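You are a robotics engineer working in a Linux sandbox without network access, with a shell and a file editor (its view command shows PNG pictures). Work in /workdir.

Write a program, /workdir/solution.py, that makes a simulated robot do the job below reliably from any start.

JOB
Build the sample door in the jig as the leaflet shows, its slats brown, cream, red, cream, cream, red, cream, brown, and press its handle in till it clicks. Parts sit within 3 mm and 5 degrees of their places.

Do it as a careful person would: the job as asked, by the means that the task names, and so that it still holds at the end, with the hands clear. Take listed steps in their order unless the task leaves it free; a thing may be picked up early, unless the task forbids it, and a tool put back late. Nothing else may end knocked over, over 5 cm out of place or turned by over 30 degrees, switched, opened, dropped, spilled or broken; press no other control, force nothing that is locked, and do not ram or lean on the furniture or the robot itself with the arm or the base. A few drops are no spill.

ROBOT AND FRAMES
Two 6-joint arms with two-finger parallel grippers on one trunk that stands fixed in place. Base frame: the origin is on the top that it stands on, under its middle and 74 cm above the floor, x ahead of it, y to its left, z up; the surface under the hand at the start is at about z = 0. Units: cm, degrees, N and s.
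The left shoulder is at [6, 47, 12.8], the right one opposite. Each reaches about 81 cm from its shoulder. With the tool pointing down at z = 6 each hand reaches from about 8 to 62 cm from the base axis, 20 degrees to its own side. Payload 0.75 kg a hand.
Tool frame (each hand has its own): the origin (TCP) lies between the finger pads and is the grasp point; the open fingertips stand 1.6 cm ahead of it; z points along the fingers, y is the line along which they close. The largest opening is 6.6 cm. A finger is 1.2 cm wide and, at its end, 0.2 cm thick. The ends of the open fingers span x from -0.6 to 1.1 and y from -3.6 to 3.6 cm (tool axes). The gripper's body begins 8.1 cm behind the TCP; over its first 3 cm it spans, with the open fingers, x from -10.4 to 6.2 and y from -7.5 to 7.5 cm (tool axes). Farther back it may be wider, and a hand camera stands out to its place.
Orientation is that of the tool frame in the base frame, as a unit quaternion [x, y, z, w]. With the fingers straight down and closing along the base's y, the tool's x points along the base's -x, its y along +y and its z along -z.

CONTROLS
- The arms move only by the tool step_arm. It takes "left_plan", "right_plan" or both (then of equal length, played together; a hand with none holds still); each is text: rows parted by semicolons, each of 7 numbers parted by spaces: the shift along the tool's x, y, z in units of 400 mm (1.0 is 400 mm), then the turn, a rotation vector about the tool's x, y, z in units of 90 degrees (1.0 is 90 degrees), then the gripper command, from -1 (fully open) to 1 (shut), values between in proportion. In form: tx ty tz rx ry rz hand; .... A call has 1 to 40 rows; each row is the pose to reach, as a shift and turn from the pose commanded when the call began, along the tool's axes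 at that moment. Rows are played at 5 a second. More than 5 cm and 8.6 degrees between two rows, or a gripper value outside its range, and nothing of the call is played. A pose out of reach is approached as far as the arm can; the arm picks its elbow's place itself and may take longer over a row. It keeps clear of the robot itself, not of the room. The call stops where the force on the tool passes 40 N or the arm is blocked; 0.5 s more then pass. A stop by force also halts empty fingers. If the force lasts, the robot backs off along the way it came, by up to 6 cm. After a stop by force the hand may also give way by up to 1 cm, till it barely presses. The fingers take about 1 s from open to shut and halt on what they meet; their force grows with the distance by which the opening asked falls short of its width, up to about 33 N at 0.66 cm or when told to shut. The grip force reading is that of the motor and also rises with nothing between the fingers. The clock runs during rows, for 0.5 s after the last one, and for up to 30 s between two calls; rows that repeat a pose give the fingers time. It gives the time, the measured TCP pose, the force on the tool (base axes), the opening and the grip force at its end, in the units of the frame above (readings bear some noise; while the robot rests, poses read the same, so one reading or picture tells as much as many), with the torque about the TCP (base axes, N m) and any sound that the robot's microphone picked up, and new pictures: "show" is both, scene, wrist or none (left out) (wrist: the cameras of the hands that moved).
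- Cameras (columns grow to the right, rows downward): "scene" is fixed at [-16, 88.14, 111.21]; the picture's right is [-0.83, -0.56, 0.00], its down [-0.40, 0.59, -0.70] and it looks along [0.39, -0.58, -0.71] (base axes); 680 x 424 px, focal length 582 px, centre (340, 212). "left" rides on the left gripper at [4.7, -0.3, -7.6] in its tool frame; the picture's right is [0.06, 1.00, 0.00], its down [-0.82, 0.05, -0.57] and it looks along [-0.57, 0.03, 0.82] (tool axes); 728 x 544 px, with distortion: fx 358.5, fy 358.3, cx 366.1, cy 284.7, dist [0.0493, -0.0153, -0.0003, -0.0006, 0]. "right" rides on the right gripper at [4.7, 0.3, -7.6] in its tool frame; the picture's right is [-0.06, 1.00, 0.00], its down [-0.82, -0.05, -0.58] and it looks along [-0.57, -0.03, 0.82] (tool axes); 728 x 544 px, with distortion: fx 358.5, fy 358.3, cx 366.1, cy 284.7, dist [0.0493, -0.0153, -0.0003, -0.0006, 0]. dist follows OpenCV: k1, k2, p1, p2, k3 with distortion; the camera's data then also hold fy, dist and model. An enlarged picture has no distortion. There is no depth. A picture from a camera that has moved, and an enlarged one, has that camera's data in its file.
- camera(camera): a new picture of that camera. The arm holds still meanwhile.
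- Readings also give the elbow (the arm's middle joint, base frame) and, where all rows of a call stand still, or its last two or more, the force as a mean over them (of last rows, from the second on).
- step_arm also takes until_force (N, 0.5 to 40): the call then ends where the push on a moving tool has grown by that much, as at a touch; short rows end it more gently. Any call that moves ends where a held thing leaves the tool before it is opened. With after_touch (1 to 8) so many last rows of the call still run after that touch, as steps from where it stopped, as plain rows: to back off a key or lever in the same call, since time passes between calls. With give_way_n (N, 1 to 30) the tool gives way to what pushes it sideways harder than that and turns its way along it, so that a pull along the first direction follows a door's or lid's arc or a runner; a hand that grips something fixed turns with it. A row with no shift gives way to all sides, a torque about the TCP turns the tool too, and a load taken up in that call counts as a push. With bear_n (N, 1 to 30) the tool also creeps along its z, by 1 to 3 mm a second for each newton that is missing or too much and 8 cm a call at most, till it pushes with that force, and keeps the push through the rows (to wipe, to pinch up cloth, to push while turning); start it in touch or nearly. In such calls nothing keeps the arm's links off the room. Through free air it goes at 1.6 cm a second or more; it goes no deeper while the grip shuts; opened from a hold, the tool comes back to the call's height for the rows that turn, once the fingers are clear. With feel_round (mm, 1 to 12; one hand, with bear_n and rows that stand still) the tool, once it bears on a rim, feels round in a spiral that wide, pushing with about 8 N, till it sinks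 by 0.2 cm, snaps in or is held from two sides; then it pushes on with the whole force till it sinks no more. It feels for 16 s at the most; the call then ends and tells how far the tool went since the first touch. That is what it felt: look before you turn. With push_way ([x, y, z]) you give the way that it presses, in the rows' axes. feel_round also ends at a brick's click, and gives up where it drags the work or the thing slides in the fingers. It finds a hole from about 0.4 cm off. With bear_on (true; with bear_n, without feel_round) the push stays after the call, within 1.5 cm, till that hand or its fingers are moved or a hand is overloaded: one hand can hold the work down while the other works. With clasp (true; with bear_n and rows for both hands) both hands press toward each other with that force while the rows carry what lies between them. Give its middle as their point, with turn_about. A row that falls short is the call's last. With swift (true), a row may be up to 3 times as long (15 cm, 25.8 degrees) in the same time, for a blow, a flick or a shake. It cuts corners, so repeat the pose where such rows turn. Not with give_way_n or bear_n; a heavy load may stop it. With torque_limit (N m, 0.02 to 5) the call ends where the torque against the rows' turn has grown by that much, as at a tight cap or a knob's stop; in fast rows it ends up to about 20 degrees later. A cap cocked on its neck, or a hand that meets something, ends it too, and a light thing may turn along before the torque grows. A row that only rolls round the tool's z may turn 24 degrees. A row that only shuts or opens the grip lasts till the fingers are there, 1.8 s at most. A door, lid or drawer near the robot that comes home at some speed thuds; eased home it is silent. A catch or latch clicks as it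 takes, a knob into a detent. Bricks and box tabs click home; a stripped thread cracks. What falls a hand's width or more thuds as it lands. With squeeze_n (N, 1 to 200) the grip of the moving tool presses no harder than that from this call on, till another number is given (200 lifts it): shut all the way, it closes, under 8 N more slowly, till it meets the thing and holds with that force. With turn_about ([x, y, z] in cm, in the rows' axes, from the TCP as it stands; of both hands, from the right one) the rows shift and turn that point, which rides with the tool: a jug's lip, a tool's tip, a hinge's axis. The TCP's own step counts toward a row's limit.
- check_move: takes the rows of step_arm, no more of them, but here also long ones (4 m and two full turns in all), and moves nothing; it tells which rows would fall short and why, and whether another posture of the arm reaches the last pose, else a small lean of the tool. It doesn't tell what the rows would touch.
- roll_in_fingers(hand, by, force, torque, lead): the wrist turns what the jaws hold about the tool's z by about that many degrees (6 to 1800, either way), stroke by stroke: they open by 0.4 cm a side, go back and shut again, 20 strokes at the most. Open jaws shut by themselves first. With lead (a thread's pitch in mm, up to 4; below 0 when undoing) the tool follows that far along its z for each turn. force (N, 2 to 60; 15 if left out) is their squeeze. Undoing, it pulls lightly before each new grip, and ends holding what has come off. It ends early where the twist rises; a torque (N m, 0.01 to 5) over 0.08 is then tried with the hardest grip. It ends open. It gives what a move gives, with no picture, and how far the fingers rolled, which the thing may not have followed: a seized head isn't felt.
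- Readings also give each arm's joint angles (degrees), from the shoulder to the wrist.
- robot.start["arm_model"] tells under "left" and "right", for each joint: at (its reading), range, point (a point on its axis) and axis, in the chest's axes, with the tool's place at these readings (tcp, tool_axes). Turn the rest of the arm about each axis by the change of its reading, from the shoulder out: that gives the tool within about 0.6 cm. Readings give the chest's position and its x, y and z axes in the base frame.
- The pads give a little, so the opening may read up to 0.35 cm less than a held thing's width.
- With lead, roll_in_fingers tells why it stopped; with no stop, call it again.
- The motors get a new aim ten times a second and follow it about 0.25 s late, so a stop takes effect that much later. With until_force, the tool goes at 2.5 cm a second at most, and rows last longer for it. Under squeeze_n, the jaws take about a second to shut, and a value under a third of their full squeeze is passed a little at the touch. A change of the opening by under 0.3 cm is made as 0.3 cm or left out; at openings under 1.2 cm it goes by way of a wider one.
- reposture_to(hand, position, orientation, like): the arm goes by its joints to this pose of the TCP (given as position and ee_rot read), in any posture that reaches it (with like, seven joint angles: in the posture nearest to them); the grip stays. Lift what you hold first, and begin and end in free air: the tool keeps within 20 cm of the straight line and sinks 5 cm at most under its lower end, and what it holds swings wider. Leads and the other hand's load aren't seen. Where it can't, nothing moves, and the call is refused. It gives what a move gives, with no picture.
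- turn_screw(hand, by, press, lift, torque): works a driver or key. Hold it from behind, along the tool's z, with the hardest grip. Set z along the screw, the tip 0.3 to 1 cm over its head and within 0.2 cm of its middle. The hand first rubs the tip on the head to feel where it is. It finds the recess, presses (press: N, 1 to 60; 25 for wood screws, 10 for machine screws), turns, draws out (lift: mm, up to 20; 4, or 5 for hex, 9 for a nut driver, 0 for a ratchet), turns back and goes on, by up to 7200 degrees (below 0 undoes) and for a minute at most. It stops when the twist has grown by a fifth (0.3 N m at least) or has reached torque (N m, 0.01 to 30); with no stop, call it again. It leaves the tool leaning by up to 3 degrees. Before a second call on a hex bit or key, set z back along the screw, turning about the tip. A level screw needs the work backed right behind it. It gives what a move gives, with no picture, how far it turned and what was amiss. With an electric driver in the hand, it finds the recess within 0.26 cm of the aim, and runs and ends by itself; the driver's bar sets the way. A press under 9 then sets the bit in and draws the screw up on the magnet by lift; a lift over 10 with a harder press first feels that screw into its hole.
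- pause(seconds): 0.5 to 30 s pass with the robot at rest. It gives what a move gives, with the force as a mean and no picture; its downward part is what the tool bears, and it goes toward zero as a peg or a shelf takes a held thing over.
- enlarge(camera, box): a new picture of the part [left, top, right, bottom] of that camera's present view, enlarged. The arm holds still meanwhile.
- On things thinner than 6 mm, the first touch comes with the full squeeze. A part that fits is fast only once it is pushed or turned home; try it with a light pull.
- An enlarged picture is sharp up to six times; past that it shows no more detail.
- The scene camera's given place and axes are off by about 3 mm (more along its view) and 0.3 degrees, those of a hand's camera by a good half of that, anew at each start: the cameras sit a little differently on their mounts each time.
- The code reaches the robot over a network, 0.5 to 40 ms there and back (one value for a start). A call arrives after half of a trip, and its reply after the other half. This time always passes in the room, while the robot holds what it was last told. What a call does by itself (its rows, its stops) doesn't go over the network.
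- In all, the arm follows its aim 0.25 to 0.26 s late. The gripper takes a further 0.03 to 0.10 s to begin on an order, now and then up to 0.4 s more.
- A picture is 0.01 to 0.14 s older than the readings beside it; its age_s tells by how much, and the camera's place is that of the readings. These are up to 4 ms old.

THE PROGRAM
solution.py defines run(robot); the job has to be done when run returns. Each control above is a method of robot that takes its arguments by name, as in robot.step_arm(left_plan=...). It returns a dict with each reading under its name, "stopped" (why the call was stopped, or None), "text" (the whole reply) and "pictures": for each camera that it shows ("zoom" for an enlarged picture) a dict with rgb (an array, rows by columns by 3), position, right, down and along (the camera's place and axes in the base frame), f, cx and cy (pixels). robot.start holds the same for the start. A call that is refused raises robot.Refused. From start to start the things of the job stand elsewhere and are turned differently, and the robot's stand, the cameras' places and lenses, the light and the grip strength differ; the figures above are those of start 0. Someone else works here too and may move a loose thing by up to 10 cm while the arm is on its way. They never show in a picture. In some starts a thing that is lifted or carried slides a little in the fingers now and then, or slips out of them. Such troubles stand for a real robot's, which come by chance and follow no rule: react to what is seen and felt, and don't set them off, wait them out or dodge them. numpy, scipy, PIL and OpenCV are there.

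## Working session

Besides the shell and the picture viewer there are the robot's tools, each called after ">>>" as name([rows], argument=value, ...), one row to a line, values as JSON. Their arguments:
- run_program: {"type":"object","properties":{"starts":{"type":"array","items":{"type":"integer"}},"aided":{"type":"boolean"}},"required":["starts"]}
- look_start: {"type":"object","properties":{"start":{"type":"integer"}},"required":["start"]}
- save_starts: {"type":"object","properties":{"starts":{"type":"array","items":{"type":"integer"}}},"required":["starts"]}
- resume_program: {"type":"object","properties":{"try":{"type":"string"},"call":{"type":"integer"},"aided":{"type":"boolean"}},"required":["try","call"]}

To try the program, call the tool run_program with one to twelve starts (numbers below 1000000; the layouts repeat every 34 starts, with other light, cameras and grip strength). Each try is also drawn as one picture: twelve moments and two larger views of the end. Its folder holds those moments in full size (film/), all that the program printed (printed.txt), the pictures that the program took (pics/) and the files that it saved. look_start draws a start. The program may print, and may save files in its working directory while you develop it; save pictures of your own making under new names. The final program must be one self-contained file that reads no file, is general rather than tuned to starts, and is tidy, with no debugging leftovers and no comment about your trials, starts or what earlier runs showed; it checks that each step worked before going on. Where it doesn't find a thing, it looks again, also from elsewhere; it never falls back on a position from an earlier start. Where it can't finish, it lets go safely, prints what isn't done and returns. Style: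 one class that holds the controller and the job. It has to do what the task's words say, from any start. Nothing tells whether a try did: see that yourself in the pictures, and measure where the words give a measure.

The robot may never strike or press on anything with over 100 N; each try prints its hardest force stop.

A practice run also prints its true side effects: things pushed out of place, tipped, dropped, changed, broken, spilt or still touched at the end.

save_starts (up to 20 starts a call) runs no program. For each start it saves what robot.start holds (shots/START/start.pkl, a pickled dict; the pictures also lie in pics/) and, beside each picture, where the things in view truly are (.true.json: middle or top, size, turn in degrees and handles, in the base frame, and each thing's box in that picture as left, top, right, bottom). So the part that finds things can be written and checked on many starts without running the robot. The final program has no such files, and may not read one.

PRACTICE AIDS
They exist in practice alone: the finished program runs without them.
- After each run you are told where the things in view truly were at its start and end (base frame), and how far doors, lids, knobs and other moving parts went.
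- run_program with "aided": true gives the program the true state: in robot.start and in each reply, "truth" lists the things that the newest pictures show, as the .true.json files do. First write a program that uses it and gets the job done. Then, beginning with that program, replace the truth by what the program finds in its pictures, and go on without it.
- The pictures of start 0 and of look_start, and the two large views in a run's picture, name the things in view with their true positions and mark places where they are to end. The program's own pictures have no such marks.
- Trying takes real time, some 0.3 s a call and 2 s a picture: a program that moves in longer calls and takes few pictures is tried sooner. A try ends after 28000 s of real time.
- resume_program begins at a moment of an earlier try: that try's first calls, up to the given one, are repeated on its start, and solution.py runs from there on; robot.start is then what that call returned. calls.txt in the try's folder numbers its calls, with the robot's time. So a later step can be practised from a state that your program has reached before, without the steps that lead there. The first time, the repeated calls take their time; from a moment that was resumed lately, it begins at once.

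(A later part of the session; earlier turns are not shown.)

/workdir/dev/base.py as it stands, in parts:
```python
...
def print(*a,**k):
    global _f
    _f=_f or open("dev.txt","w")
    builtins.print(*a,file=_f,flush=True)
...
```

>>> run_program(starts=[127,128,129,130,131,132,133,134,135,136,137,138])

```text
start 127: the program ran to its end; ended at 1150 s after 721 calls; force stops 0; side effects: none; picture: runs/056_start127/film.png
truly, at the start (base frame, cm): grooved oak stile middle [36.9, -27.1, 1.0], turned -92.0 degrees; grooved oak stile middle [46.8, -37.8, 1.0], turned -92.0 degrees; plain oak rail middle [17.9, -9.5, 1.5], turned 99.0 degrees; walnut slat middle [29.3, 12.1, 0.8], turned 95.0 degrees; maple slat middle [8.9, 23.5, 0.8], turned -59.0 degrees; cherry slat middle [50.9, 24.9, 0.8], turned -91.0 degrees; maple slat middle [44.1, 42.0, 0.8], turned -85.0 degrees; plain oak rail middle [42.0, -45.4, 1.5], turned 17.0 degrees; maple slat middle [54.8, 35.0, 0.8], turned -93.0 degrees; cherry slat middle [21.2, 36.5, 0.8], turned -117.0 degrees; maple slat middle [34.2, 31.6, 0.8], turned -64.0 degrees; walnut slat middle [47.8, 16.9, 0.8], turned 92.0 degrees; slotted oak rail middle [56.9, -2.7, 1.5], turned 81.0 degrees; brass carrying handle middle [33.3, -18.7, 0.7], turned -103.0 degrees; leaflet middle [67.4, 33.0, 13.3], turned -90.0 degrees
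truly, at the end (base frame, cm): grooved oak stile middle [41.0, 9.1, 12.8], turned 90.0 degrees; grooved oak stile middle [41.0, -9.1, 12.8], turned -90.0 degrees; plain oak rail middle [41.0, 0.0, 4.5], turned 90.0 degrees; walnut slat middle [41.0, 0.0, 20.9], turned -90.0 degrees; maple slat middle [41.0, 0.0, 16.2], turned 90.0 degrees; cherry slat middle [41.0, 0.0, 10.0], turned -90.0 degrees; maple slat middle [41.0, 0.0, 11.6], turned 90.0 degrees; plain oak rail middle [41.0, 0.0, 13.9], turned 90.0 degrees; maple slat middle [41.0, 0.0, 19.3], turned -90.0 degrees; cherry slat middle [41.0, 0.0, 17.7], turned -90.0 degrees; maple slat middle [41.0, 0.0, 8.4], turned 90.0 degrees; walnut slat middle [41.0, 0.0, 6.8], turned -90.0 degrees; slotted oak rail middle [41.0, 0.0, 23.2], turned 90.0 degrees; brass carrying handle middle [41.0, 0.0, 25.9], turned 90.0 degrees
Setback with 0 parts in place: the stile doesn't go down into its socket.
The door is built and its handle has clicked in.
The tops of the stiles are within 1.7 mm of their places.

start 128: the program ran to its end; ended at 983 s after 660 calls; force stops 0; side effects: none; picture: runs/056_start128/film.png
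truly, at the start (base frame, cm): grooved oak stile middle [54.5, -18.3, 1.0], turned -81.0 degrees; grooved oak stile middle [48.3, -27.2, 1.0], turned -83.0 degrees; plain oak rail middle [15.3, -9.0, 1.5], turned 137.0 degrees; walnut slat middle [45.8, 35.8, 0.8], turned 82.0 degrees; maple slat middle [24.3, 30.8, 0.8], turned -92.0 degrees; cherry slat middle [52.0, 22.6, 0.8], turned -90.0 degrees; maple slat middle [38.6, 31.8, 0.8], turned -91.0 degrees; plain oak rail middle [8.7, -27.5, 1.5], turned 140.0 degrees; maple slat middle [55.4, 34.2, 0.8], turned -90.0 degrees; cherry slat middle [11.7, 10.7, 0.8], turned -129.0 degrees; maple slat middle [35.6, 19.7, 0.8], turned -169.0 degrees; walnut slat middle [32.6, 38.0, 0.8], turned -70.0 degrees; slotted oak rail middle [62.3, -1.9, 1.5], turned 25.0 degrees; brass carrying handle middle [29.3, 1.2, 0.7], turned -67.0 degrees
truly, at the end (base frame, cm): grooved oak stile middle [41.0, 9.2, 12.8], turned 90.0 degrees; grooved oak stile middle [41.0, -9.1, 12.8], turned -90.0 degrees; plain oak rail middle [41.0, 0.0, 13.9], turned -90.0 degrees; walnut slat middle [41.0, 0.0, 20.9], turned 90.0 degrees; maple slat middle [41.0, 0.0, 16.2], turned -90.0 degrees; cherry slat middle [41.0, 0.0, 17.7], turned 90.0 degrees; maple slat middle [41.0, 0.0, 8.4], turned 90.0 degrees; plain oak rail middle [41.0, 0.0, 4.5], turned -90.0 degrees; maple slat middle [41.0, 0.0, 19.3], turned -90.0 degrees; cherry slat middle [41.0, 0.0, 10.0], turned -90.0 degrees; maple slat middle [41.0, 0.0, 11.6], turned 90.0 degrees; walnut slat middle [41.0, 0.0, 6.8], turned 90.0 degrees; slotted oak rail middle [41.0, 0.2, 23.2], turned 90.0 degrees; brass carrying handle middle [41.0, 0.2, 25.9], turned 90.0 degrees
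The door is built and its handle has clicked in.
The tops of the stiles are within 1.0 mm of their places.

start 129: the program ran to its end; ended at 1078 s after 730 calls; force stops 0; side effects: none; picture: runs/056_start129/film.png
truly, at the start (base frame, cm): grooved oak stile middle [43.4, -22.9, 1.0], turned -84.0 degrees; grooved oak stile middle [49.6, -39.0, 1.0], turned -89.0 degrees; plain oak rail middle [13.4, 12.3, 1.5], turned 138.0 degrees; walnut slat middle [47.1, 37.1, 0.8], turned -85.0 degrees; maple slat middle [16.8, 33.7, 0.8], turned 15.0 degrees; cherry slat middle [51.6, 25.6, 0.8], turned 87.0 degrees; maple slat middle [38.9, 30.1, 0.8], turned 85.0 degrees; plain oak rail middle [13.0, -9.9, 1.5], turned -54.0 degrees; maple slat middle [55.1, 31.0, 0.8], turned -90.0 degrees; cherry slat middle [24.1, 21.1, 0.8], turned 87.0 degrees; maple slat middle [31.9, 26.5, 0.8], turned -69.0 degrees; walnut slat middle [58.4, 1.0, 0.8], turned -167.0 degrees; slotted oak rail middle [15.4, -34.3, 1.5], turned 148.0 degrees; brass carrying handle middle [31.3, 1.6, 0.7], turned -127.0 degrees; leaflet middle [67.4, 33.0, 13.3], turned -90.0 degrees
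truly, at the end (base frame, cm): grooved oak stile middle [41.0, 9.1, 12.8], turned 90.0 degrees; grooved oak stile middle [41.0, -9.1, 12.8], turned -90.0 degrees; plain oak rail middle [41.0, 0.0, 13.9], turned 90.0 degrees; walnut slat middle [41.0, 0.1, 20.9], turned -90.0 degrees; maple slat middle [41.0, 0.0, 19.3], turned -90.0 degrees; cherry slat middle [41.0, 0.0, 17.7], turned 90.0 degrees; maple slat middle [41.0, 0.0, 8.4], turned -90.0 degrees; plain oak rail middle [41.0, 0.0, 4.5], turned -90.0 degrees; maple slat middle [41.0, 0.0, 16.2], turned 90.0 degrees; cherry slat middle [41.0, 0.0, 10.0], turned -90.0 degrees; maple slat middle [41.0, 0.0, 11.6], turned -90.0 degrees; walnut slat middle [41.0, 0.0, 6.8], turned 90.0 degrees; slotted oak rail middle [41.1, 0.1, 23.2], turned 90.0 degrees; brass carrying handle middle [41.1, 0.1, 25.9], turned 89.0 degrees
Setback with 0 parts in place: the stile has slipped out of the right hand.
Setback with 0 parts in place: the stile doesn't go down into its socket.
Setback with 4 parts in place: the left arm was stopped on its way (stopped in row 16 (left hand): the held thing left the tool; the commanded pose is now the measured one).
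The door is built and its handle has clicked in.
The tops of the stiles are within 1.5 mm of their places.

start 130: the program ran to its end; ended at 1105 s after 741 calls; force stops 0; side effects: none; picture: runs/056_start130/film.png
truly, at the start (base frame, cm): grooved oak stile middle [47.8, -21.8, 1.0], turned -97.0 degrees; grooved oak stile middle [45.4, -39.6, 1.0], turned -86.0 degrees; plain oak rail middle [23.8, 4.8, 1.5], turned 179.0 degrees; walnut slat middle [27.1, 12.0, 0.8], turned 18.0 degrees; maple slat middle [8.3, 24.7, 0.8], turned -124.0 degrees; cherry slat middle [51.9, 32.5, 0.8], turned -70.0 degrees; maple slat middle [38.1, 29.7, 0.8], turned -96.0 degrees; plain oak rail middle [20.6, -32.9, 1.5], turned -44.0 degrees; maple slat middle [51.9, 13.1, 0.8], turned 78.0 degrees; cherry slat middle [24.1, 19.0, 0.8], turned 172.0 degrees; maple slat middle [29.7, 32.2, 0.8], turned -108.0 degrees; walnut slat middle [45.1, 32.3, 0.8], turned -97.0 degrees; slotted oak rail middle [45.9, -48.7, 1.5], turned -174.0 degrees; brass carrying handle middle [28.2, -2.5, 0.7], turned -38.0 degrees
truly, at the end (base frame, cm): grooved oak stile middle [41.0, -9.1, 12.8], turned -90.0 degrees; grooved oak stile middle [41.0, 9.1, 12.8], turned 90.0 degrees; plain oak rail middle [41.0, 0.0, 13.9], turned -90.0 degrees; walnut slat middle [41.0, 0.0, 6.8], turned 90.0 degrees; maple slat middle [41.0, 0.0, 16.2], turned 90.0 degrees; cherry slat middle [41.0, 0.0, 10.0], turned 90.0 degrees; maple slat middle [41.0, 0.0, 8.4], turned -90.0 degrees; plain oak rail middle [41.0, 0.0, 4.5], turned 90.0 degrees; maple slat middle [41.0, 0.0, 11.6], turned 90.0 degrees; cherry slat middle [41.0, 0.0, 17.7], turned -90.0 degrees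; maple slat middle [41.0, 0.0, 19.3], turned 90.0 degrees; walnut slat middle [41.0, 0.0, 20.9], turned -90.0 degrees; slotted oak rail middle [41.0, 0.1, 23.2], turned -90.0 degrees; brass carrying handle middle [41.0, 0.1, 25.9], turned 91.0 degrees
Setback with 0 parts in place: the stile doesn't go down into its socket.
The door is built and its handle has clicked in.
The tops of the stiles are within 1.6 mm of their places.

start 131: the program ran to its end; ended at 1130 s after 740 calls; force stops 0; side effects: none; picture: runs/056_start131/film.png
truly, at the start (base frame, cm): grooved oak stile middle [43.9, -32.8, 1.0], turned -110.0 degrees; grooved oak stile middle [49.3, -46.7, 1.0], turned -96.0 degrees; plain oak rail middle [16.9, -16.9, 1.5], turned -127.0 degrees; walnut slat middle [46.3, 11.7, 0.8], turned -19.0 degrees; maple slat middle [32.6, 35.4, 0.8], turned 77.0 degrees; cherry slat middle [47.6, 31.9, 0.8], turned -106.0 degrees; maple slat middle [25.7, 7.0, 0.8], turned -70.0 degrees; plain oak rail middle [27.9, -44.1, 1.5], turned 83.0 degrees; maple slat middle [58.5, -1.8, 0.8], turned 32.0 degrees; cherry slat middle [11.9, 4.9, 0.8], turned 79.0 degrees; maple slat middle [31.7, 3.1, 0.8], turned 89.0 degrees; walnut slat middle [42.2, 26.0, 0.8], turned -90.0 degrees; slotted oak rail middle [56.9, -11.3, 1.5], turned -176.0 degrees; brass carrying handle middle [51.1, -19.6, 0.7], turned 79.0 degrees; leaflet middle [67.3, 28.7, 13.3], turned -91.0 degrees
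truly, at the end (base frame, cm): grooved oak stile middle [41.0, -14.1, 12.8], turned -90.0 degrees; grooved oak stile middle [41.0, 4.1, 12.8], turned 90.0 degrees; plain oak rail middle [41.0, -5.0, 13.9], turned 90.0 degrees; walnut slat middle [41.0, -5.0, 20.9], turned -90.0 degrees; maple slat middle [41.0, -5.0, 19.3], turned 90.0 degrees; cherry slat middle [41.0, -5.0, 10.0], turned -90.0 degrees; maple slat middle [41.0, -5.0, 16.2], turned 90.0 degrees; plain oak rail middle [41.0, -5.0, 4.5], turned -90.0 degrees; maple slat middle [41.0, -5.0, 11.6], turned -90.0 degrees; cherry slat middle [41.0, -5.0, 17.7], turned -90.0 degrees; maple slat middle [41.0, -5.0, 8.4], turned -90.0 degrees; walnut slat middle [41.0, -5.0, 6.8], turned -90.0 degrees; slotted oak rail middle [41.0, -5.0, 23.2], turned -90.0 degrees; brass carrying handle middle [41.0, -5.0, 25.9], turned 90.0 degrees
The door is built and its handle has clicked in.
The tops of the stiles are within 1.2 mm of their places.

start 132: the program ran to its end; ended at 1086 s after 761 calls; force stops 0; side effects: none; picture: runs/056_start132/film.png
truly, at the start (base frame, cm): grooved oak stile middle [48.1, -17.3, 1.0], turned -108.0 degrees; grooved oak stile middle [45.0, -27.2, 1.0], turned -88.0 degrees; plain oak rail middle [56.9, 12.8, 1.5], turned -52.0 degrees; walnut slat middle [46.7, 38.7, 0.8], turned 86.0 degrees; maple slat middle [24.5, 36.3, 0.8], turned -84.0 degrees; cherry slat middle [50.8, 42.5, 0.8], turned -88.0 degrees; maple slat middle [29.7, 40.1, 0.8], turned 95.0 degrees; plain oak rail middle [23.9, 11.4, 1.5], turned -90.0 degrees; maple slat middle [54.9, 43.6, 0.8], turned -94.0 degrees; cherry slat middle [17.7, 26.7, 0.8], turned -82.0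 degrees; maple slat middle [36.6, 37.7, 0.8], turned -104.0 degrees; walnut slat middle [42.1, 41.8, 0.8], turned -90.0 degrees; slotted oak rail middle [18.8, -24.4, 1.5], turned 109.0 degrees; brass carrying handle middle [38.1, -8.0, 0.9], turned 0.0 degrees; leaflet middle [67.4, 43.0, 13.3], turned -90.0 degrees
truly, at the end (base frame, cm): grooved oak stile middle [41.0, 0.9, 12.8], turned -90.0 degrees; grooved oak stile middle [41.0, 19.1, 12.8], turned 90.0 degrees; plain oak rail middle [41.0, 9.9, 13.9], turned -90.0 degrees; walnut slat middle [41.0, 10.0, 20.9], turned 90.0 degrees; maple slat middle [41.0, 9.9, 19.3], turned 90.0 degrees; cherry slat middle [41.0, 10.0, 10.0], turned -90.0 degrees; maple slat middle [41.0, 10.0, 11.6], turned -90.0 degrees; plain oak rail middle [41.0, 10.0, 4.5], turned 90.0 degrees; maple slat middle [41.0, 9.9, 16.2], turned 90.0 degrees; cherry slat middle [41.0, 9.9, 17.7], turned 90.0 degrees; maple slat middle [41.0, 10.0, 8.4], turned -90.0 degrees; walnut slat middle [41.0, 10.0, 6.8], turned -90.0 degrees; slotted oak rail middle [41.0, 10.1, 23.2], turned 90.0 degrees; brass carrying handle middle [41.0, 10.1, 25.9], turned 91.0 degrees; leaflet middle [67.4, 43.0, 13.3], turned -90.0 degrees
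Setback with 3 parts in place: the slat isn't where it was.
The door is built and its handle has clicked in.
The tops of the stiles are within 0.7 mm of their places.

start 133: the program ran to its end; ended at 1199 s after 784 calls; force stops 0; side effects: none; picture: runs/056_start133/film.png
truly, at the start (base frame, cm): grooved oak stile middle [45.3, -17.1, 1.0], turned -64.0 degrees; grooved oak stile middle [48.2, -30.4, 1.0], turned -91.0 degrees; plain oak rail middle [22.0, 17.1, 1.5], turned -93.0 degrees; walnut slat middle [36.8, 45.3, 0.8], turned 75.0 degrees; maple slat middle [23.5, 42.3, 0.8], turned -96.0 degrees; cherry slat middle [48.4, 38.8, 0.8], turned 79.0 degrees; maple slat middle [47.4, 27.8, 0.8], turned -4.0 degrees; plain oak rail middle [21.2, -29.9, 1.5], turned 47.0 degrees; maple slat middle [55.1, 43.9, 0.8], turned -89.0 degrees; cherry slat middle [29.8, 39.0, 0.8], turned -96.0 degrees; maple slat middle [4.1, 23.7, 0.8], turned 53.0 degrees; walnut slat middle [42.8, 42.9, 0.8], turned -97.0 degrees; slotted oak rail middle [53.8, 2.8, 1.5], turned 100.0 degrees; brass carrying handle middle [30.0, 4.4, 0.7], turned -166.0 degrees; leaflet middle [67.2, 43.5, 13.3], turned -91.0 degrees
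truly, at the end (base frame, cm): grooved oak stile middle [41.0, 0.9, 12.8], turned -90.0 degrees; grooved oak stile middle [41.0, 19.1, 12.8], turned 90.0 degrees; plain oak rail middle [41.0, 10.0, 4.5], turned 90.0 degrees; walnut slat middle [41.0, 10.0, 20.9], turned 90.0 degrees; maple slat middle [41.0, 10.0, 16.2], turned 90.0 degrees; cherry slat middle [41.0, 10.0, 10.0], turned 90.0 degrees; maple slat middle [41.0, 10.0, 8.4], turned 90.0 degrees; plain oak rail middle [41.0, 10.0, 13.9], turned 90.0 degrees; maple slat middle [41.0, 10.0, 11.6], turned -90.0 degrees; cherry slat middle [41.0, 10.0, 17.7], turned 90.0 degrees; maple slat middle [41.0, 10.0, 19.3], turned -90.0 degrees; walnut slat middle [41.0, 10.0, 6.8], turned -90.0 degrees; slotted oak rail middle [41.0, 10.0, 23.2], turned -90.0 degrees; brass carrying handle middle [41.0, 10.0, 25.9], turned 91.0 degrees; leaflet middle [67.2, 43.5, 13.3], turned -91.0 degrees
The door is built and its handle has clicked in.
The tops of the stiles are within 1.0 mm of their places.

start 134: the program ran to its end; ended at 1063 s after 710 calls; force stops 0; side effects: none; picture: runs/056_start134/film.png
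truly, at the start (base frame, cm): grooved oak stile middle [42.7, -28.6, 1.0], turned -105.0 degrees; grooved oak stile middle [45.6, -37.5, 1.0], turned -86.0 degrees; plain oak rail middle [11.0, -12.0, 1.5], turned 90.0 degrees; walnut slat middle [47.6, 31.9, 0.8], turned -95.0 degrees; maple slat middle [36.1, 35.5, 0.8], turned -75.0 degrees; cherry slat middle [53.1, 36.9, 0.8], turned -85.0 degrees; maple slat middle [20.8, 10.8, 0.8], turned -3.0 degrees; plain oak rail middle [36.6, -17.7, 1.5], turned -24.0 degrees; maple slat middle [55.4, 1.7, 0.8], turned 77.0 degrees; cherry slat middle [24.9, 34.0, 0.8], turned -83.0 degrees; maple slat middle [9.2, 26.9, 0.8], turned -101.0 degrees; walnut slat middle [30.2, 26.0, 0.8], turned -85.0 degrees; slotted oak rail middle [56.8, -47.5, 1.5], turned 140.0 degrees; brass carrying handle middle [29.5, 3.1, 0.7], turned 76.0 degrees; leaflet middle [67.3, 34.4, 13.3], turned -89.0 degrees
truly, at the end (base frame, cm): grooved oak stile middle [41.0, -9.1, 12.8], turned -90.0 degrees; grooved oak stile middle [41.0, 9.1, 12.8], turned 90.0 degrees; plain oak rail middle [41.0, 0.0, 13.9], turned 90.0 degrees; walnut slat middle [41.0, 0.0, 20.9], turned -90.0 degrees; maple slat middle [41.0, 0.0, 8.4], turned 90.0 degrees; cherry slat middle [41.0, 0.0, 10.0], turned -90.0 degrees; maple slat middle [41.0, 0.0, 19.3], turned -90.0 degrees; plain oak rail middle [41.0, 0.0, 4.5], turned -90.0 degrees; maple slat middle [41.0, 0.0, 11.6], turned 90.0 degrees; cherry slat middle [41.0, 0.0, 17.7], turned 90.0 degrees; maple slat middle [41.0, 0.0, 16.2], turned -90.0 degrees; walnut slat middle [41.0, 0.0, 6.8], turned 90.0 degrees; slotted oak rail middle [41.0, 0.0, 23.2], turned 90.0 degrees; brass carrying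 handle middle [41.0, 0.0, 25.9], turned 91.0 degrees; leaflet middle [67.3, 34.4, 13.3], turned -89.0 degrees
Setback with 8 parts in place: the left arm was stopped on its way (stopped in row 9 (left hand): the held thing left the tool; the commanded pose is now the measured one).
The door is built and its handle has clicked in.
The tops of the stiles are within 1.4 mm of their places.

start 135: the program ran to its end; ended at 1136 s after 737 calls; force stops 0; side effects: none; picture: runs/056_start135/film.png
truly, at the start (base frame, cm): grooved oak stile middle [53.2, -40.6, 1.0], turned -98.0 degrees; grooved oak stile middle [45.0, -50.7, 1.0], turned -85.0 degrees; plain oak rail middle [27.6, 4.6, 1.5], turned -134.0 degrees; walnut slat middle [49.5, 0.6, 0.8], turned 120.0 degrees; maple slat middle [25.0, 21.0, 0.8], turned -90.0 degrees; cherry slat middle [42.5, 18.8, 0.8], turned 91.0 degrees; maple slat middle [37.4, 18.2, 0.8], turned -94.0 degrees; plain oak rail middle [14.1, -28.0, 1.5], turned -108.0 degrees; maple slat middle [49.9, 19.1, 0.8], turned 114.0 degrees; cherry slat middle [30.3, 23.9, 0.8], turned -89.0 degrees; maple slat middle [33.6, 21.0, 0.8], turned -90.0 degrees; walnut slat middle [9.4, 14.4, 0.8], turned 49.0 degrees; slotted oak rail middle [54.5, -26.4, 1.5], turned 13.0 degrees; brass carrying handle middle [24.1, -9.1, 0.7], turned 165.0 degrees; leaflet middle [66.1, 20.8, 13.3], turned -92.0 degrees
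truly, at the end (base frame, cm): grooved oak stile middle [41.0, -19.1, 12.8], turned -90.0 degrees; grooved oak stile middle [41.0, -0.9, 12.8], turned 90.0 degrees; plain oak rail middle [41.0, -10.0, 4.5], turned -90.0 degrees; walnut slat middle [41.0, -10.0, 6.8], turned -90.0 degrees; maple slat middle [41.0, -10.0, 16.2], turned 90.0 degrees; cherry slat middle [41.0, -10.0, 10.0], turned 90.0 degrees; maple slat middle [41.0, -10.0, 11.6], turned 90.0 degrees; plain oak rail middle [41.0, -10.0, 13.9], turned 90.0 degrees; maple slat middle [41.0, -10.0, 19.3], turned 90.0 degrees; cherry slat middle [41.0, -10.0, 17.7], turned 90.0 degrees; maple slat middle [41.0, -10.0, 8.4], turned -90.0 degrees; walnut slat middle [41.0, -10.0, 20.9], turned -90.0 degrees; slotted oak rail middle [41.0, -9.9, 23.2], turned -90.0 degrees; brass carrying handle middle [41.0, -9.9, 25.9], turned 89.0 degrees
Setback with 0 parts in place: the stile isn't where it was.
Setback with 2 parts in place: a rail isn't as it seemed from afar.
Setback with 3 parts in place: the slat has slid too far to be handed over like this.
The door is built and its handle has clicked in.
The tops of the stiles are within 1.3 mm of their places.

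start 136: the program ran to its end; ended at 1065 s after 723 calls; force stops 0; side effects: none; picture: runs/056_start136/film.png
truly, at the start (base frame, cm): grooved oak stile middle [41.5, -35.9, 1.0], turned -82.0 degrees; grooved oak stile middle [35.7, -47.1, 1.0], turned -95.0 degrees; plain oak rail middle [42.1, -25.4, 1.5], turned 175.0 degrees; walnut slat middle [49.4, 27.2, 0.8], turned -76.0 degrees; maple slat middle [4.9, 15.2, 0.8], turned -134.0 degrees; cherry slat middle [49.8, 8.2, 0.8], turned 127.0 degrees; maple slat middle [31.6, 27.1, 0.8], turned -105.0 degrees; plain oak rail middle [12.6, -27.8, 1.5], turned -124.0 degrees; maple slat middle [55.1, 26.0, 0.8], turned -90.0 degrees; cherry slat middle [22.0, 23.9, 0.8], turned -75.0 degrees; maple slat middle [18.0, 3.1, 0.8], turned -16.0 degrees; walnut slat middle [39.0, 21.7, 0.8], turned -107.0 degrees; slotted oak rail middle [58.3, -9.8, 1.5], turned -90.0 degrees; brass carrying handle middle [34.6, -0.9, 0.8], turned -88.0 degrees; leaflet middle [67.4, 28.0, 13.3], turned -90.0 degrees
truly, at the end (base frame, cm): grooved oak stile middle [41.0, -14.1, 12.8], turned -90.0 degrees; grooved oak stile middle [41.0, 4.1, 12.8], turned 90.0 degrees; plain oak rail middle [41.0, -5.0, 4.5], turned 90.0 degrees; walnut slat middle [41.0, -5.0, 20.9], turned -90.0 degrees; maple slat middle [41.0, -5.0, 8.4], turned -90.0 degrees; cherry slat middle [41.0, -5.0, 10.0], turned 90.0 degrees; maple slat middle [41.0, -5.0, 11.6], turned 90.0 degrees; plain oak rail middle [41.0, -5.0, 13.9], turned 90.0 degrees; maple slat middle [41.0, -5.0, 19.3], turned -90.0 degrees; cherry slat middle [41.0, -5.0, 17.7], turned -90.0 degrees; maple slat middle [41.0, -5.0, 16.2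], turned 90.0 degrees; walnut slat middle [41.0, -5.0, 6.8], turned 90.0 degrees; slotted oak rail middle [41.0, -5.0, 23.2], turned 90.0 degrees; brass carrying handle middle [41.0, -5.0, 25.9], turned 89.0 degrees
Setback with 10 parts in place: the left arm was stopped on its way (stopped in row 15 (left hand): the held thing left the tool; the commanded pose is now the measured one).
The door is built and its handle has clicked in.
The tops of the stiles are within 0.9 mm of their places.

start 137: the program ran to its end; ended at 1345 s after 852 calls; force stops 0; side effects: none; picture: runs/056_start137/film.png
truly, at the start (base frame, cm): grooved oak stile middle [39.2, -41.4, 1.0], turned -85.0 degrees; grooved oak stile middle [37.9, -52.4, 1.0], turned -85.0 degrees; plain oak rail middle [29.3, -2.7, 1.5], turned -84.0 degrees; walnut slat middle [42.9, 10.5, 0.8], turned -179.0 degrees; maple slat middle [17.5, 1.2, 0.8], turned -134.0 degrees; cherry slat middle [52.1, 28.6, 0.8], turned 88.0 degrees; maple slat middle [19.7, 25.2, 0.8], turned 139.0 degrees; plain oak rail middle [17.2, -21.1, 1.5], turned 106.0 degrees; maple slat middle [60.5, -11.8, 0.8], turned 1.0 degrees; cherry slat middle [30.3, 22.3, 0.8], turned -87.0 degrees; maple slat middle [35.5, 30.1, 0.8], turned 89.0 degrees; walnut slat middle [41.1, 23.1, 0.8], turned -103.0 degrees; slotted oak rail middle [57.9, -22.9, 1.5], turned 173.0 degrees; brass carrying handle middle [7.0, -32.1, 0.7], turned 169.0 degrees; leaflet middle [67.4, 23.0, 13.3], turned -90.0 degrees
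truly, at the end (base frame, cm): grooved oak stile middle [41.0, -19.1, 12.8], turned -90.0 degrees; grooved oak stile middle [41.0, -0.9, 12.8], turned 90.0 degrees; plain oak rail middle [41.0, -10.0, 4.5], turned -90.0 degrees; walnut slat middle [41.0, -9.9, 20.9], turned 90.0 degrees; maple slat middle [41.0, -9.9, 19.3], turned 90.0 degrees; cherry slat middle [41.0, -10.0, 10.0], turned 90.0 degrees; maple slat middle [41.0, -10.0, 11.6], turned -90.0 degrees; plain oak rail middle [41.0, -9.9, 13.9], turned -90.0 degrees; maple slat middle [41.0, -10.0, 16.2], turned 90.0 degrees; cherry slat middle [41.0, -9.9, 17.7], turned -90.0 degrees; maple slat middle [41.0, -10.0, 8.4], turned -90.0 degrees; walnut slat middle [41.0, -10.0, 6.8], turned -90.0 degrees; slotted oak rail middle [41.0, -9.9, 23.2], turned 90.0 degrees; brass carrying handle middle [41.0, -9.9, 25.9], turned 90.0 degrees
Setback with 0 parts in place: something lies where the slat was to be laid down.
Setback with 0 parts in place: the handle isn't where it was.
Setback with 12 parts in place: the left arm was stopped on its way (stopped in row 14 (left hand): the held thing left the tool; the commanded pose is now the measured one).
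The door is built and its handle has clicked in.
The tops of the stiles are within 1.4 mm of their places.

start 138: the program ran to its end; ended at 1167 s after 764 calls; force stops 0; side effects: none; picture: runs/056_start138/film.png
truly, at the start (base frame, cm): grooved oak stile middle [38.6, -28.2, 1.0], turned -89.0 degrees; grooved oak stile middle [50.1, -39.0, 1.0], turned -115.0 degrees; plain oak rail middle [13.6, -9.0, 1.5], turned -49.0 degrees; walnut slat middle [60.7, -0.9, 0.8], turned -66.0 degrees; maple slat middle [15.8, 19.2, 0.8], turned -94.0 degrees; cherry slat middle [50.4, 28.6, 0.8], turned -80.0 degrees; maple slat middle [38.7, 32.5, 0.8], turned -92.0 degrees; plain oak rail middle [28.4, -35.4, 1.5], turned -167.0 degrees; maple slat middle [45.1, 27.4, 0.8], turned -88.0 degrees; cherry slat middle [33.1, 24.8, 0.8], turned -96.0 degrees; maple slat middle [26.1, 0.6, 0.8], turned -85.0 degrees; walnut slat middle [42.2, 31.0, 0.8], turned -90.0 degrees; slotted oak rail middle [48.2, -2.8, 1.5], turned -87.0 degrees; brass carrying handle middle [41.4, -20.9, 0.7], turned -143.0 degrees; leaflet middle [65.9, 36.7, 13.3], turned -95.0 degrees
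truly, at the end (base frame, cm): grooved oak stile middle [41.0, -9.1, 12.8], turned -90.0 degrees; grooved oak stile middle [41.0, 9.1, 12.8], turned 90.0 degrees; plain oak rail middle [41.0, 0.0, 4.5], turned -90.0 degrees; walnut slat middle [41.0, 0.0, 20.9], turned -90.0 degrees; maple slat middle [41.0, 0.0, 19.3], turned 90.0 degrees; cherry slat middle [41.0, 0.0, 17.7], turned -90.0 degrees; maple slat middle [41.0, 0.1, 8.4], turned 90.0 degrees; plain oak rail middle [41.0, 0.0, 13.9], turned -90.0 degrees; maple slat middle [41.0, 0.0, 16.2], turned -90.0 degrees; cherry slat middle [41.0, 0.1, 10.0], turned -90.0 degrees; maple slat middle [41.0, 0.0, 11.6], turned -90.0 degrees; walnut slat middle [41.0, 0.0, 6.8], turned 90.0 degrees; slotted oak rail middle [41.0, 0.1, 23.2], turned 90.0 degrees; brass carrying handle middle [41.0, 0.1, 25.9], turned 90.0 degrees; leaflet middle [65.9, 36.6, 13.3], turned -95.0 degrees
Setback with 1 parts in place: the stile doesn't go in.
Setback with 6 parts in place: the slat has slipped out of the left hand.
Setback with 7 parts in place: the left arm was stopped on its way (stopped in row 17 (left hand): the held thing left the tool; the commanded pose is now the measured one).
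The door is built and its handle has clicked in.
The tops of the stiles are within 1.5 mm of their places.
```

```bash
cd /workdir; cmp solution.py dev/solution_056.py && echo same; python - <<'EOF'
import glob,os
for s in (127,129,130):
    calls=[l.split() for l in open(f'runs/056_start{s}/calls.txt')]
    shots=[c for c in calls if c[3] in('camera','enlarge')]
    files=sorted((int(os.path.basename(f).split('_')[0]),os.path.basename(f)) for f in glob.glob(f'runs/056_start{s}/pics/*.png') if not os.path.basename(f).startswith('000'))
    name={int(c[0]):f[1] for c,f in zip(shots,files)}
    for i in range(2,260):
        if calls[i][3]=='camera' and calls[i-1][3]=='enlarge' and all(c[3]=='step_arm' for c in calls[i+1:i+6]) and all(float(calls[k+1][1])-float(calls[k][1])>2.5 for k in range(i,i+4)):
            print(s,[(c[0],c[1],name.get(int(c[0]),'')) for c in calls[i-2:i+26]])
EOF
```

```text
same
127 [('68', '129.2', ''), ('69', '129.3', '086_zoom.png'), ('70', '129.3', '087_right.png'), ('71', '132.7', ''), ('72', '138.1', ''), ('73', '143.6', ''), ('74', '148.9', ''), ('75', '152.3', ''), ('76', '153.0', ''), ('77', '153.7', ''), ('78', '155.3', ''), ('79', '155.3', '098_right.png'), ('80', '156.5', ''), ('81', '157.8', ''), ('82', '157.8', '102_zoom.png'), ('83', '157.9', '103_right.png'), ('84', '159.7', ''), ('85', '160.4', ''), ('86', '160.5', '106_zoom.png'), ('87', '160.5', '107_right.png'), ('88', '164.9', ''), ('89', '165.0', '109_zoom.png'), ('90', '165.0', '110_right.png'), ('91', '168.4', ''), ('92', '173.9', ''), ('93', '179.5', ''), ('94', '180.4', ''), ('95', '181.7', '')]
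129 [('129', '211.0', ''), ('130', '211.0', '157_zoom.png'), ('131', '211.0', '158_right.png'), ('132', '214.4', ''), ('133', '219.7', ''), ('134', '225.2', ''), ('135', '230.6', ''), ('136', '233.7', ''), ('137', '234.4', ''), ('138', '235.1', ''), ('139', '236.8', ''), ('140', '236.8', '169_right.png'), ('141', '238.6', ''), ('142', '239.9', ''), ('143', '239.9', '172_zoom.png'), ('144', '239.9', '173_right.png'), ('145', '241.9', ''), ('146', '242.6', ''), ('147', '242.6', '176_zoom.png'), ('148', '242.7', '177_right.png'), ('149', '246.9', ''), ('150', '246.9', '180_zoom.png'), ('151', '246.9', '181_right.png'), ('152', '250.3', ''), ('153', '251.4', ''), ('154', '252.8', ''), ('155', '254.5', ''), ('156', '254.5', '186_right.png')]
130 [('76', '133.1', ''), ('77', '133.1', '095_zoom.png'), ('78', '133.2', '096_right.png'), ('79', '136.6', ''), ('80', '141.9', ''), ('81', '147.5', ''), ('82', '152.8', ''), ('83', '155.9', ''), ('84', '156.7', ''), ('85', '157.4', ''), ('86', '159.5', ''), ('87', '159.5', '107_right.png'), ('88', '161.0', ''), ('89', '162.5', ''), ('90', '162.5', '111_zoom.png'), ('91', '162.5', '112_right.png'), ('92', '164.4', ''), ('93', '165.1', ''), ('94', '165.9', ''), ('95', '166.6', ''), ('96', '167.3', ''), ('97', '168.0', ''), ('98', '168.1', '119_zoom.png'), ('99', '168.1', '120_right.png'), ('100', '172.3', ''), ('101', '172.4', '123_zoom.png'), ('102', '172.4', '124_right.png'), ('103', '175.8', '')]
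```

```bash
cd /workdir && cmp solution.py dev/solution_056.py && echo same && python dev/lint.py; ls; ls -d */056_* 2>/dev/null | head -20; find . -maxdepth 2 -name '056_*' | head -30
```

```text
same
never used: ['__init__']
attributes never read: set()
long lines 0
dev
dump.py
pics
runs
shots
solution.py
src
start0
runs/056_start127
runs/056_start128
runs/056_start129
runs/056_start130
runs/056_start131
runs/056_start132
runs/056_start133
runs/056_start134
runs/056_start135
runs/056_start136
runs/056_start137
runs/056_start138
./runs/056_start138
./runs/056_start129
./runs/056_start132
./runs/056_start128
./runs/056_start133
./runs/056_start136
./runs/056_start131
./runs/056_start127
./runs/056_start130
./runs/056_start135
./runs/056_start134
./runs/056_start137
```

```bash
cd /workdir && ls runs/056_start127 runs/056_start127/film; ls runs | tail -30; for s in 127 129 130 138; do echo == $s; cat runs/056_start$s/printed.txt; done; cat dev/probe.py; grep -n "def sink_stile" -A70 src/g_seat.py
```

```text
runs/056_start127:
calls.txt
film
film.png
pics
printed.txt
solution.py

runs/056_start127/film:
00_0s.png
01_44s.png
02_87s.png
03_138s.png
04_203s.png
05_289s.png
06_366s.png
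07_506s.png
08_702s.png
09_868s.png
10_1015s.png
11_1150s.png
051_start124
051_start125
051_start126
052_start120
053_start116
053_start120
053_start122
053_start123
053_start125
054_start115
054_start116
054_start117
054_start120
054_start121
054_start122
054_start123
054_start125
055_start118
056_start127
056_start128
056_start129
056_start130
056_start131
056_start132
056_start133
056_start134
056_start135
056_start136
056_start137
056_start138
== 127
Setback with 0 parts in place: the stile doesn't go down into its socket.
The door is built and its handle has clicked in.
The tops of the stiles are within 1.7 mm of their places.
== 129
Setback with 0 parts in place: the stile has slipped out of the right hand.
Setback with 0 parts in place: the stile doesn't go down into its socket.
Setback with 4 parts in place: the left arm was stopped on its way (stopped in row 16 (left hand): the held thing left the tool; the commanded pose is now the measured one).
The door is built and its handle has clicked in.
The tops of the stiles are within 1.5 mm of their places.
== 130
Setback with 0 parts in place: the stile doesn't go down into its socket.
The door is built and its handle has clicked in.
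The tops of the stiles are within 1.6 mm of their places.
== 138
Setback with 1 parts in place: the stile doesn't go in.
Setback with 6 parts in place: the slat has slipped out of the left hand.
Setback with 7 parts in place: the left arm was stopped on its way (stopped in row 17 (left hand): the held thing left the tool; the commanded pose is now the measured one).
The door is built and its handle has clicked in.
The tops of the stiles are within 1.5 mm of their places.
def run(robot):
    r = robot.start
    print(r["text"])
    for cam in ("left", "right"):
        r = robot.camera(camera=cam)
    r = robot.pause(seconds=0.5)
    print(r["text"])
    r = robot.camera(camera="scene")
    print([t for t in (r["truth"]["things"] if isinstance(r["truth"], dict) else r["truth"]) if "stile" in t["name"]])
111:    def sink_stile(self, part, seating):
112-        """Lets a threaded stile down into its socket, leaning so that its foot slides along the post's wall.
113-
114-        A foot that has come to stand on the deck instead is raised and led down again with more lean.
115-        """
116-        hand, place = seating.hand, seating.place
117-        foot = self.mouth(part, place) @ shift(0, 0, POCKET_FLOOR - POCKET_TOP)
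118-        for slant in STILE_SLANTS:
119-            up, lean = np.transpose([(4.2, slant), (1.2, slant), (0.6, slant / 3), (0, 0)])
120-            self.carry_through(hand, foot @ shift(lean / 12, 0, up) @ turn("y", -lean) @ inverse(foot) @ place, 0.4)
121-            if (self.tool(hand) @ part.grasp - place)[2, 3] < (DECK - POCKET_FLOOR) / 2:
122-                return
123-        self.carry_through(hand, seating.route[:1], 0.6)
124-        raise Setback("the stile doesn't go down into its socket")
125-
126-    def seat(self, part, seating):
127-        """Threads the held part in, lets it down and lets go of it.
128-
129-        The lowest rail has to slide the last bit by itself and jams if it tilts, so the fingers leave it briskly and
130-        with hardly any play.
131-        """
132-        hand, arm = seating.hand, self.arms[seating.hand]
133-        self.clicked, lowest = False, len(self.built) == 2
134-        self.thread(part, seating)
135-        if part.kind == "stile":
136-            self.sink_stile(part, seating)
137-        elif part.kind != "handle":
138-            self.carry_through(hand, seating.route[-1:], 0.8)
139-        self.grip(hand, part.hold.width + (0.06 if lowest else 1.6 if part.kind == "stile" else 0.6))
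140-        part.pose = part.place = seating.place
141-        part.hand, arm.held = hand, None
142-        self.built.append(part)
143-        free, away = self.retreat(part, self.tool(hand))
144-        self.glide(hand, [free], 3.6 if lowest else 0.9)
145-        arm.opening = OPEN
146-        self.glide(hand, [free, away])
147-
148-    def sight_built(self, view, guesses):
149-        """Finds the newest part of the door in a view; gives how far its two ends stand over their places, or None."""
150-        part, fits = self.built.pop(), []
151-        for guess in guesses:
152-            bodies, freedoms = self.door_play()
153-            seen = Record(shape=part.shape, pose=guess)
154-            play = [0.06, 0.15, 0.5, 0.5, 0.5, 1] if part.kind == "stile" else [0.05, 0.13, 0.5, 1.5, 2.5, 0.6]
155-            free = freedom([seen], self.door_axes(guess[:3, 3]), play)
156-            others = [other for other in self.things() if not among(other, bodies)]
157-            fit_edges([view], [seen, *bodies], others, [free, self.camera_freedom(view), *freedoms])
158-            ends = carry(seen.pose, part.shape.bounds * (1, 0, 0)) - carry(part.place, part.shape.bounds * (1, 0, 0))
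159-            if seen.shown >= 10 and seen.found > 0.72 and ends[:, 2].min() > -0.4:
160-                fits.append(Record(merit=seen.found - 0.05 * (ends[:, 2].max() > 0.3), pose=seen.pose, camera=view.pose,
161-                                   heights=ends[:, 2]))
162-                if fits[-1].merit > 0.85:
163-                    break
164-        self.door_play()
165-        self.built.append(part)
166-        if not fits:
167-            return None
168-        best = max(fits, key=lambda fit: fit.merit)
169-        part.pose, view.pose = best.pose, best.camera
170-        return best.heights
171-
172-    def hangs(self, part):
173-        """The poses in which a part may have come to rest on its way down, lowest first."""
174-        about = self.door_axes(part.place[:3, 3])
175-        if part.kind in ("stile", "handle"):
176-            return [shift(0, 0, rise) @ part.place for rise in np.arange(0, 6 if part.kind == "stile" else 1, 0.9)]
177-        return [shift(0, 0, rise + abs(tilt) / 7.2) @ about @ turn("y", tilt) @ inverse(about) @ part.place
178-                for rise in np.arange(0, DOOR_TOP + 2.5 - about[2, 3], 1.3) for tilt in (0, 8, -8, 16, -16)]
179-
180-    def press(self, part, point, travel):
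181-        """Presses down on a point of a built part with shut fingers, till it clicks or stands firm."""
```

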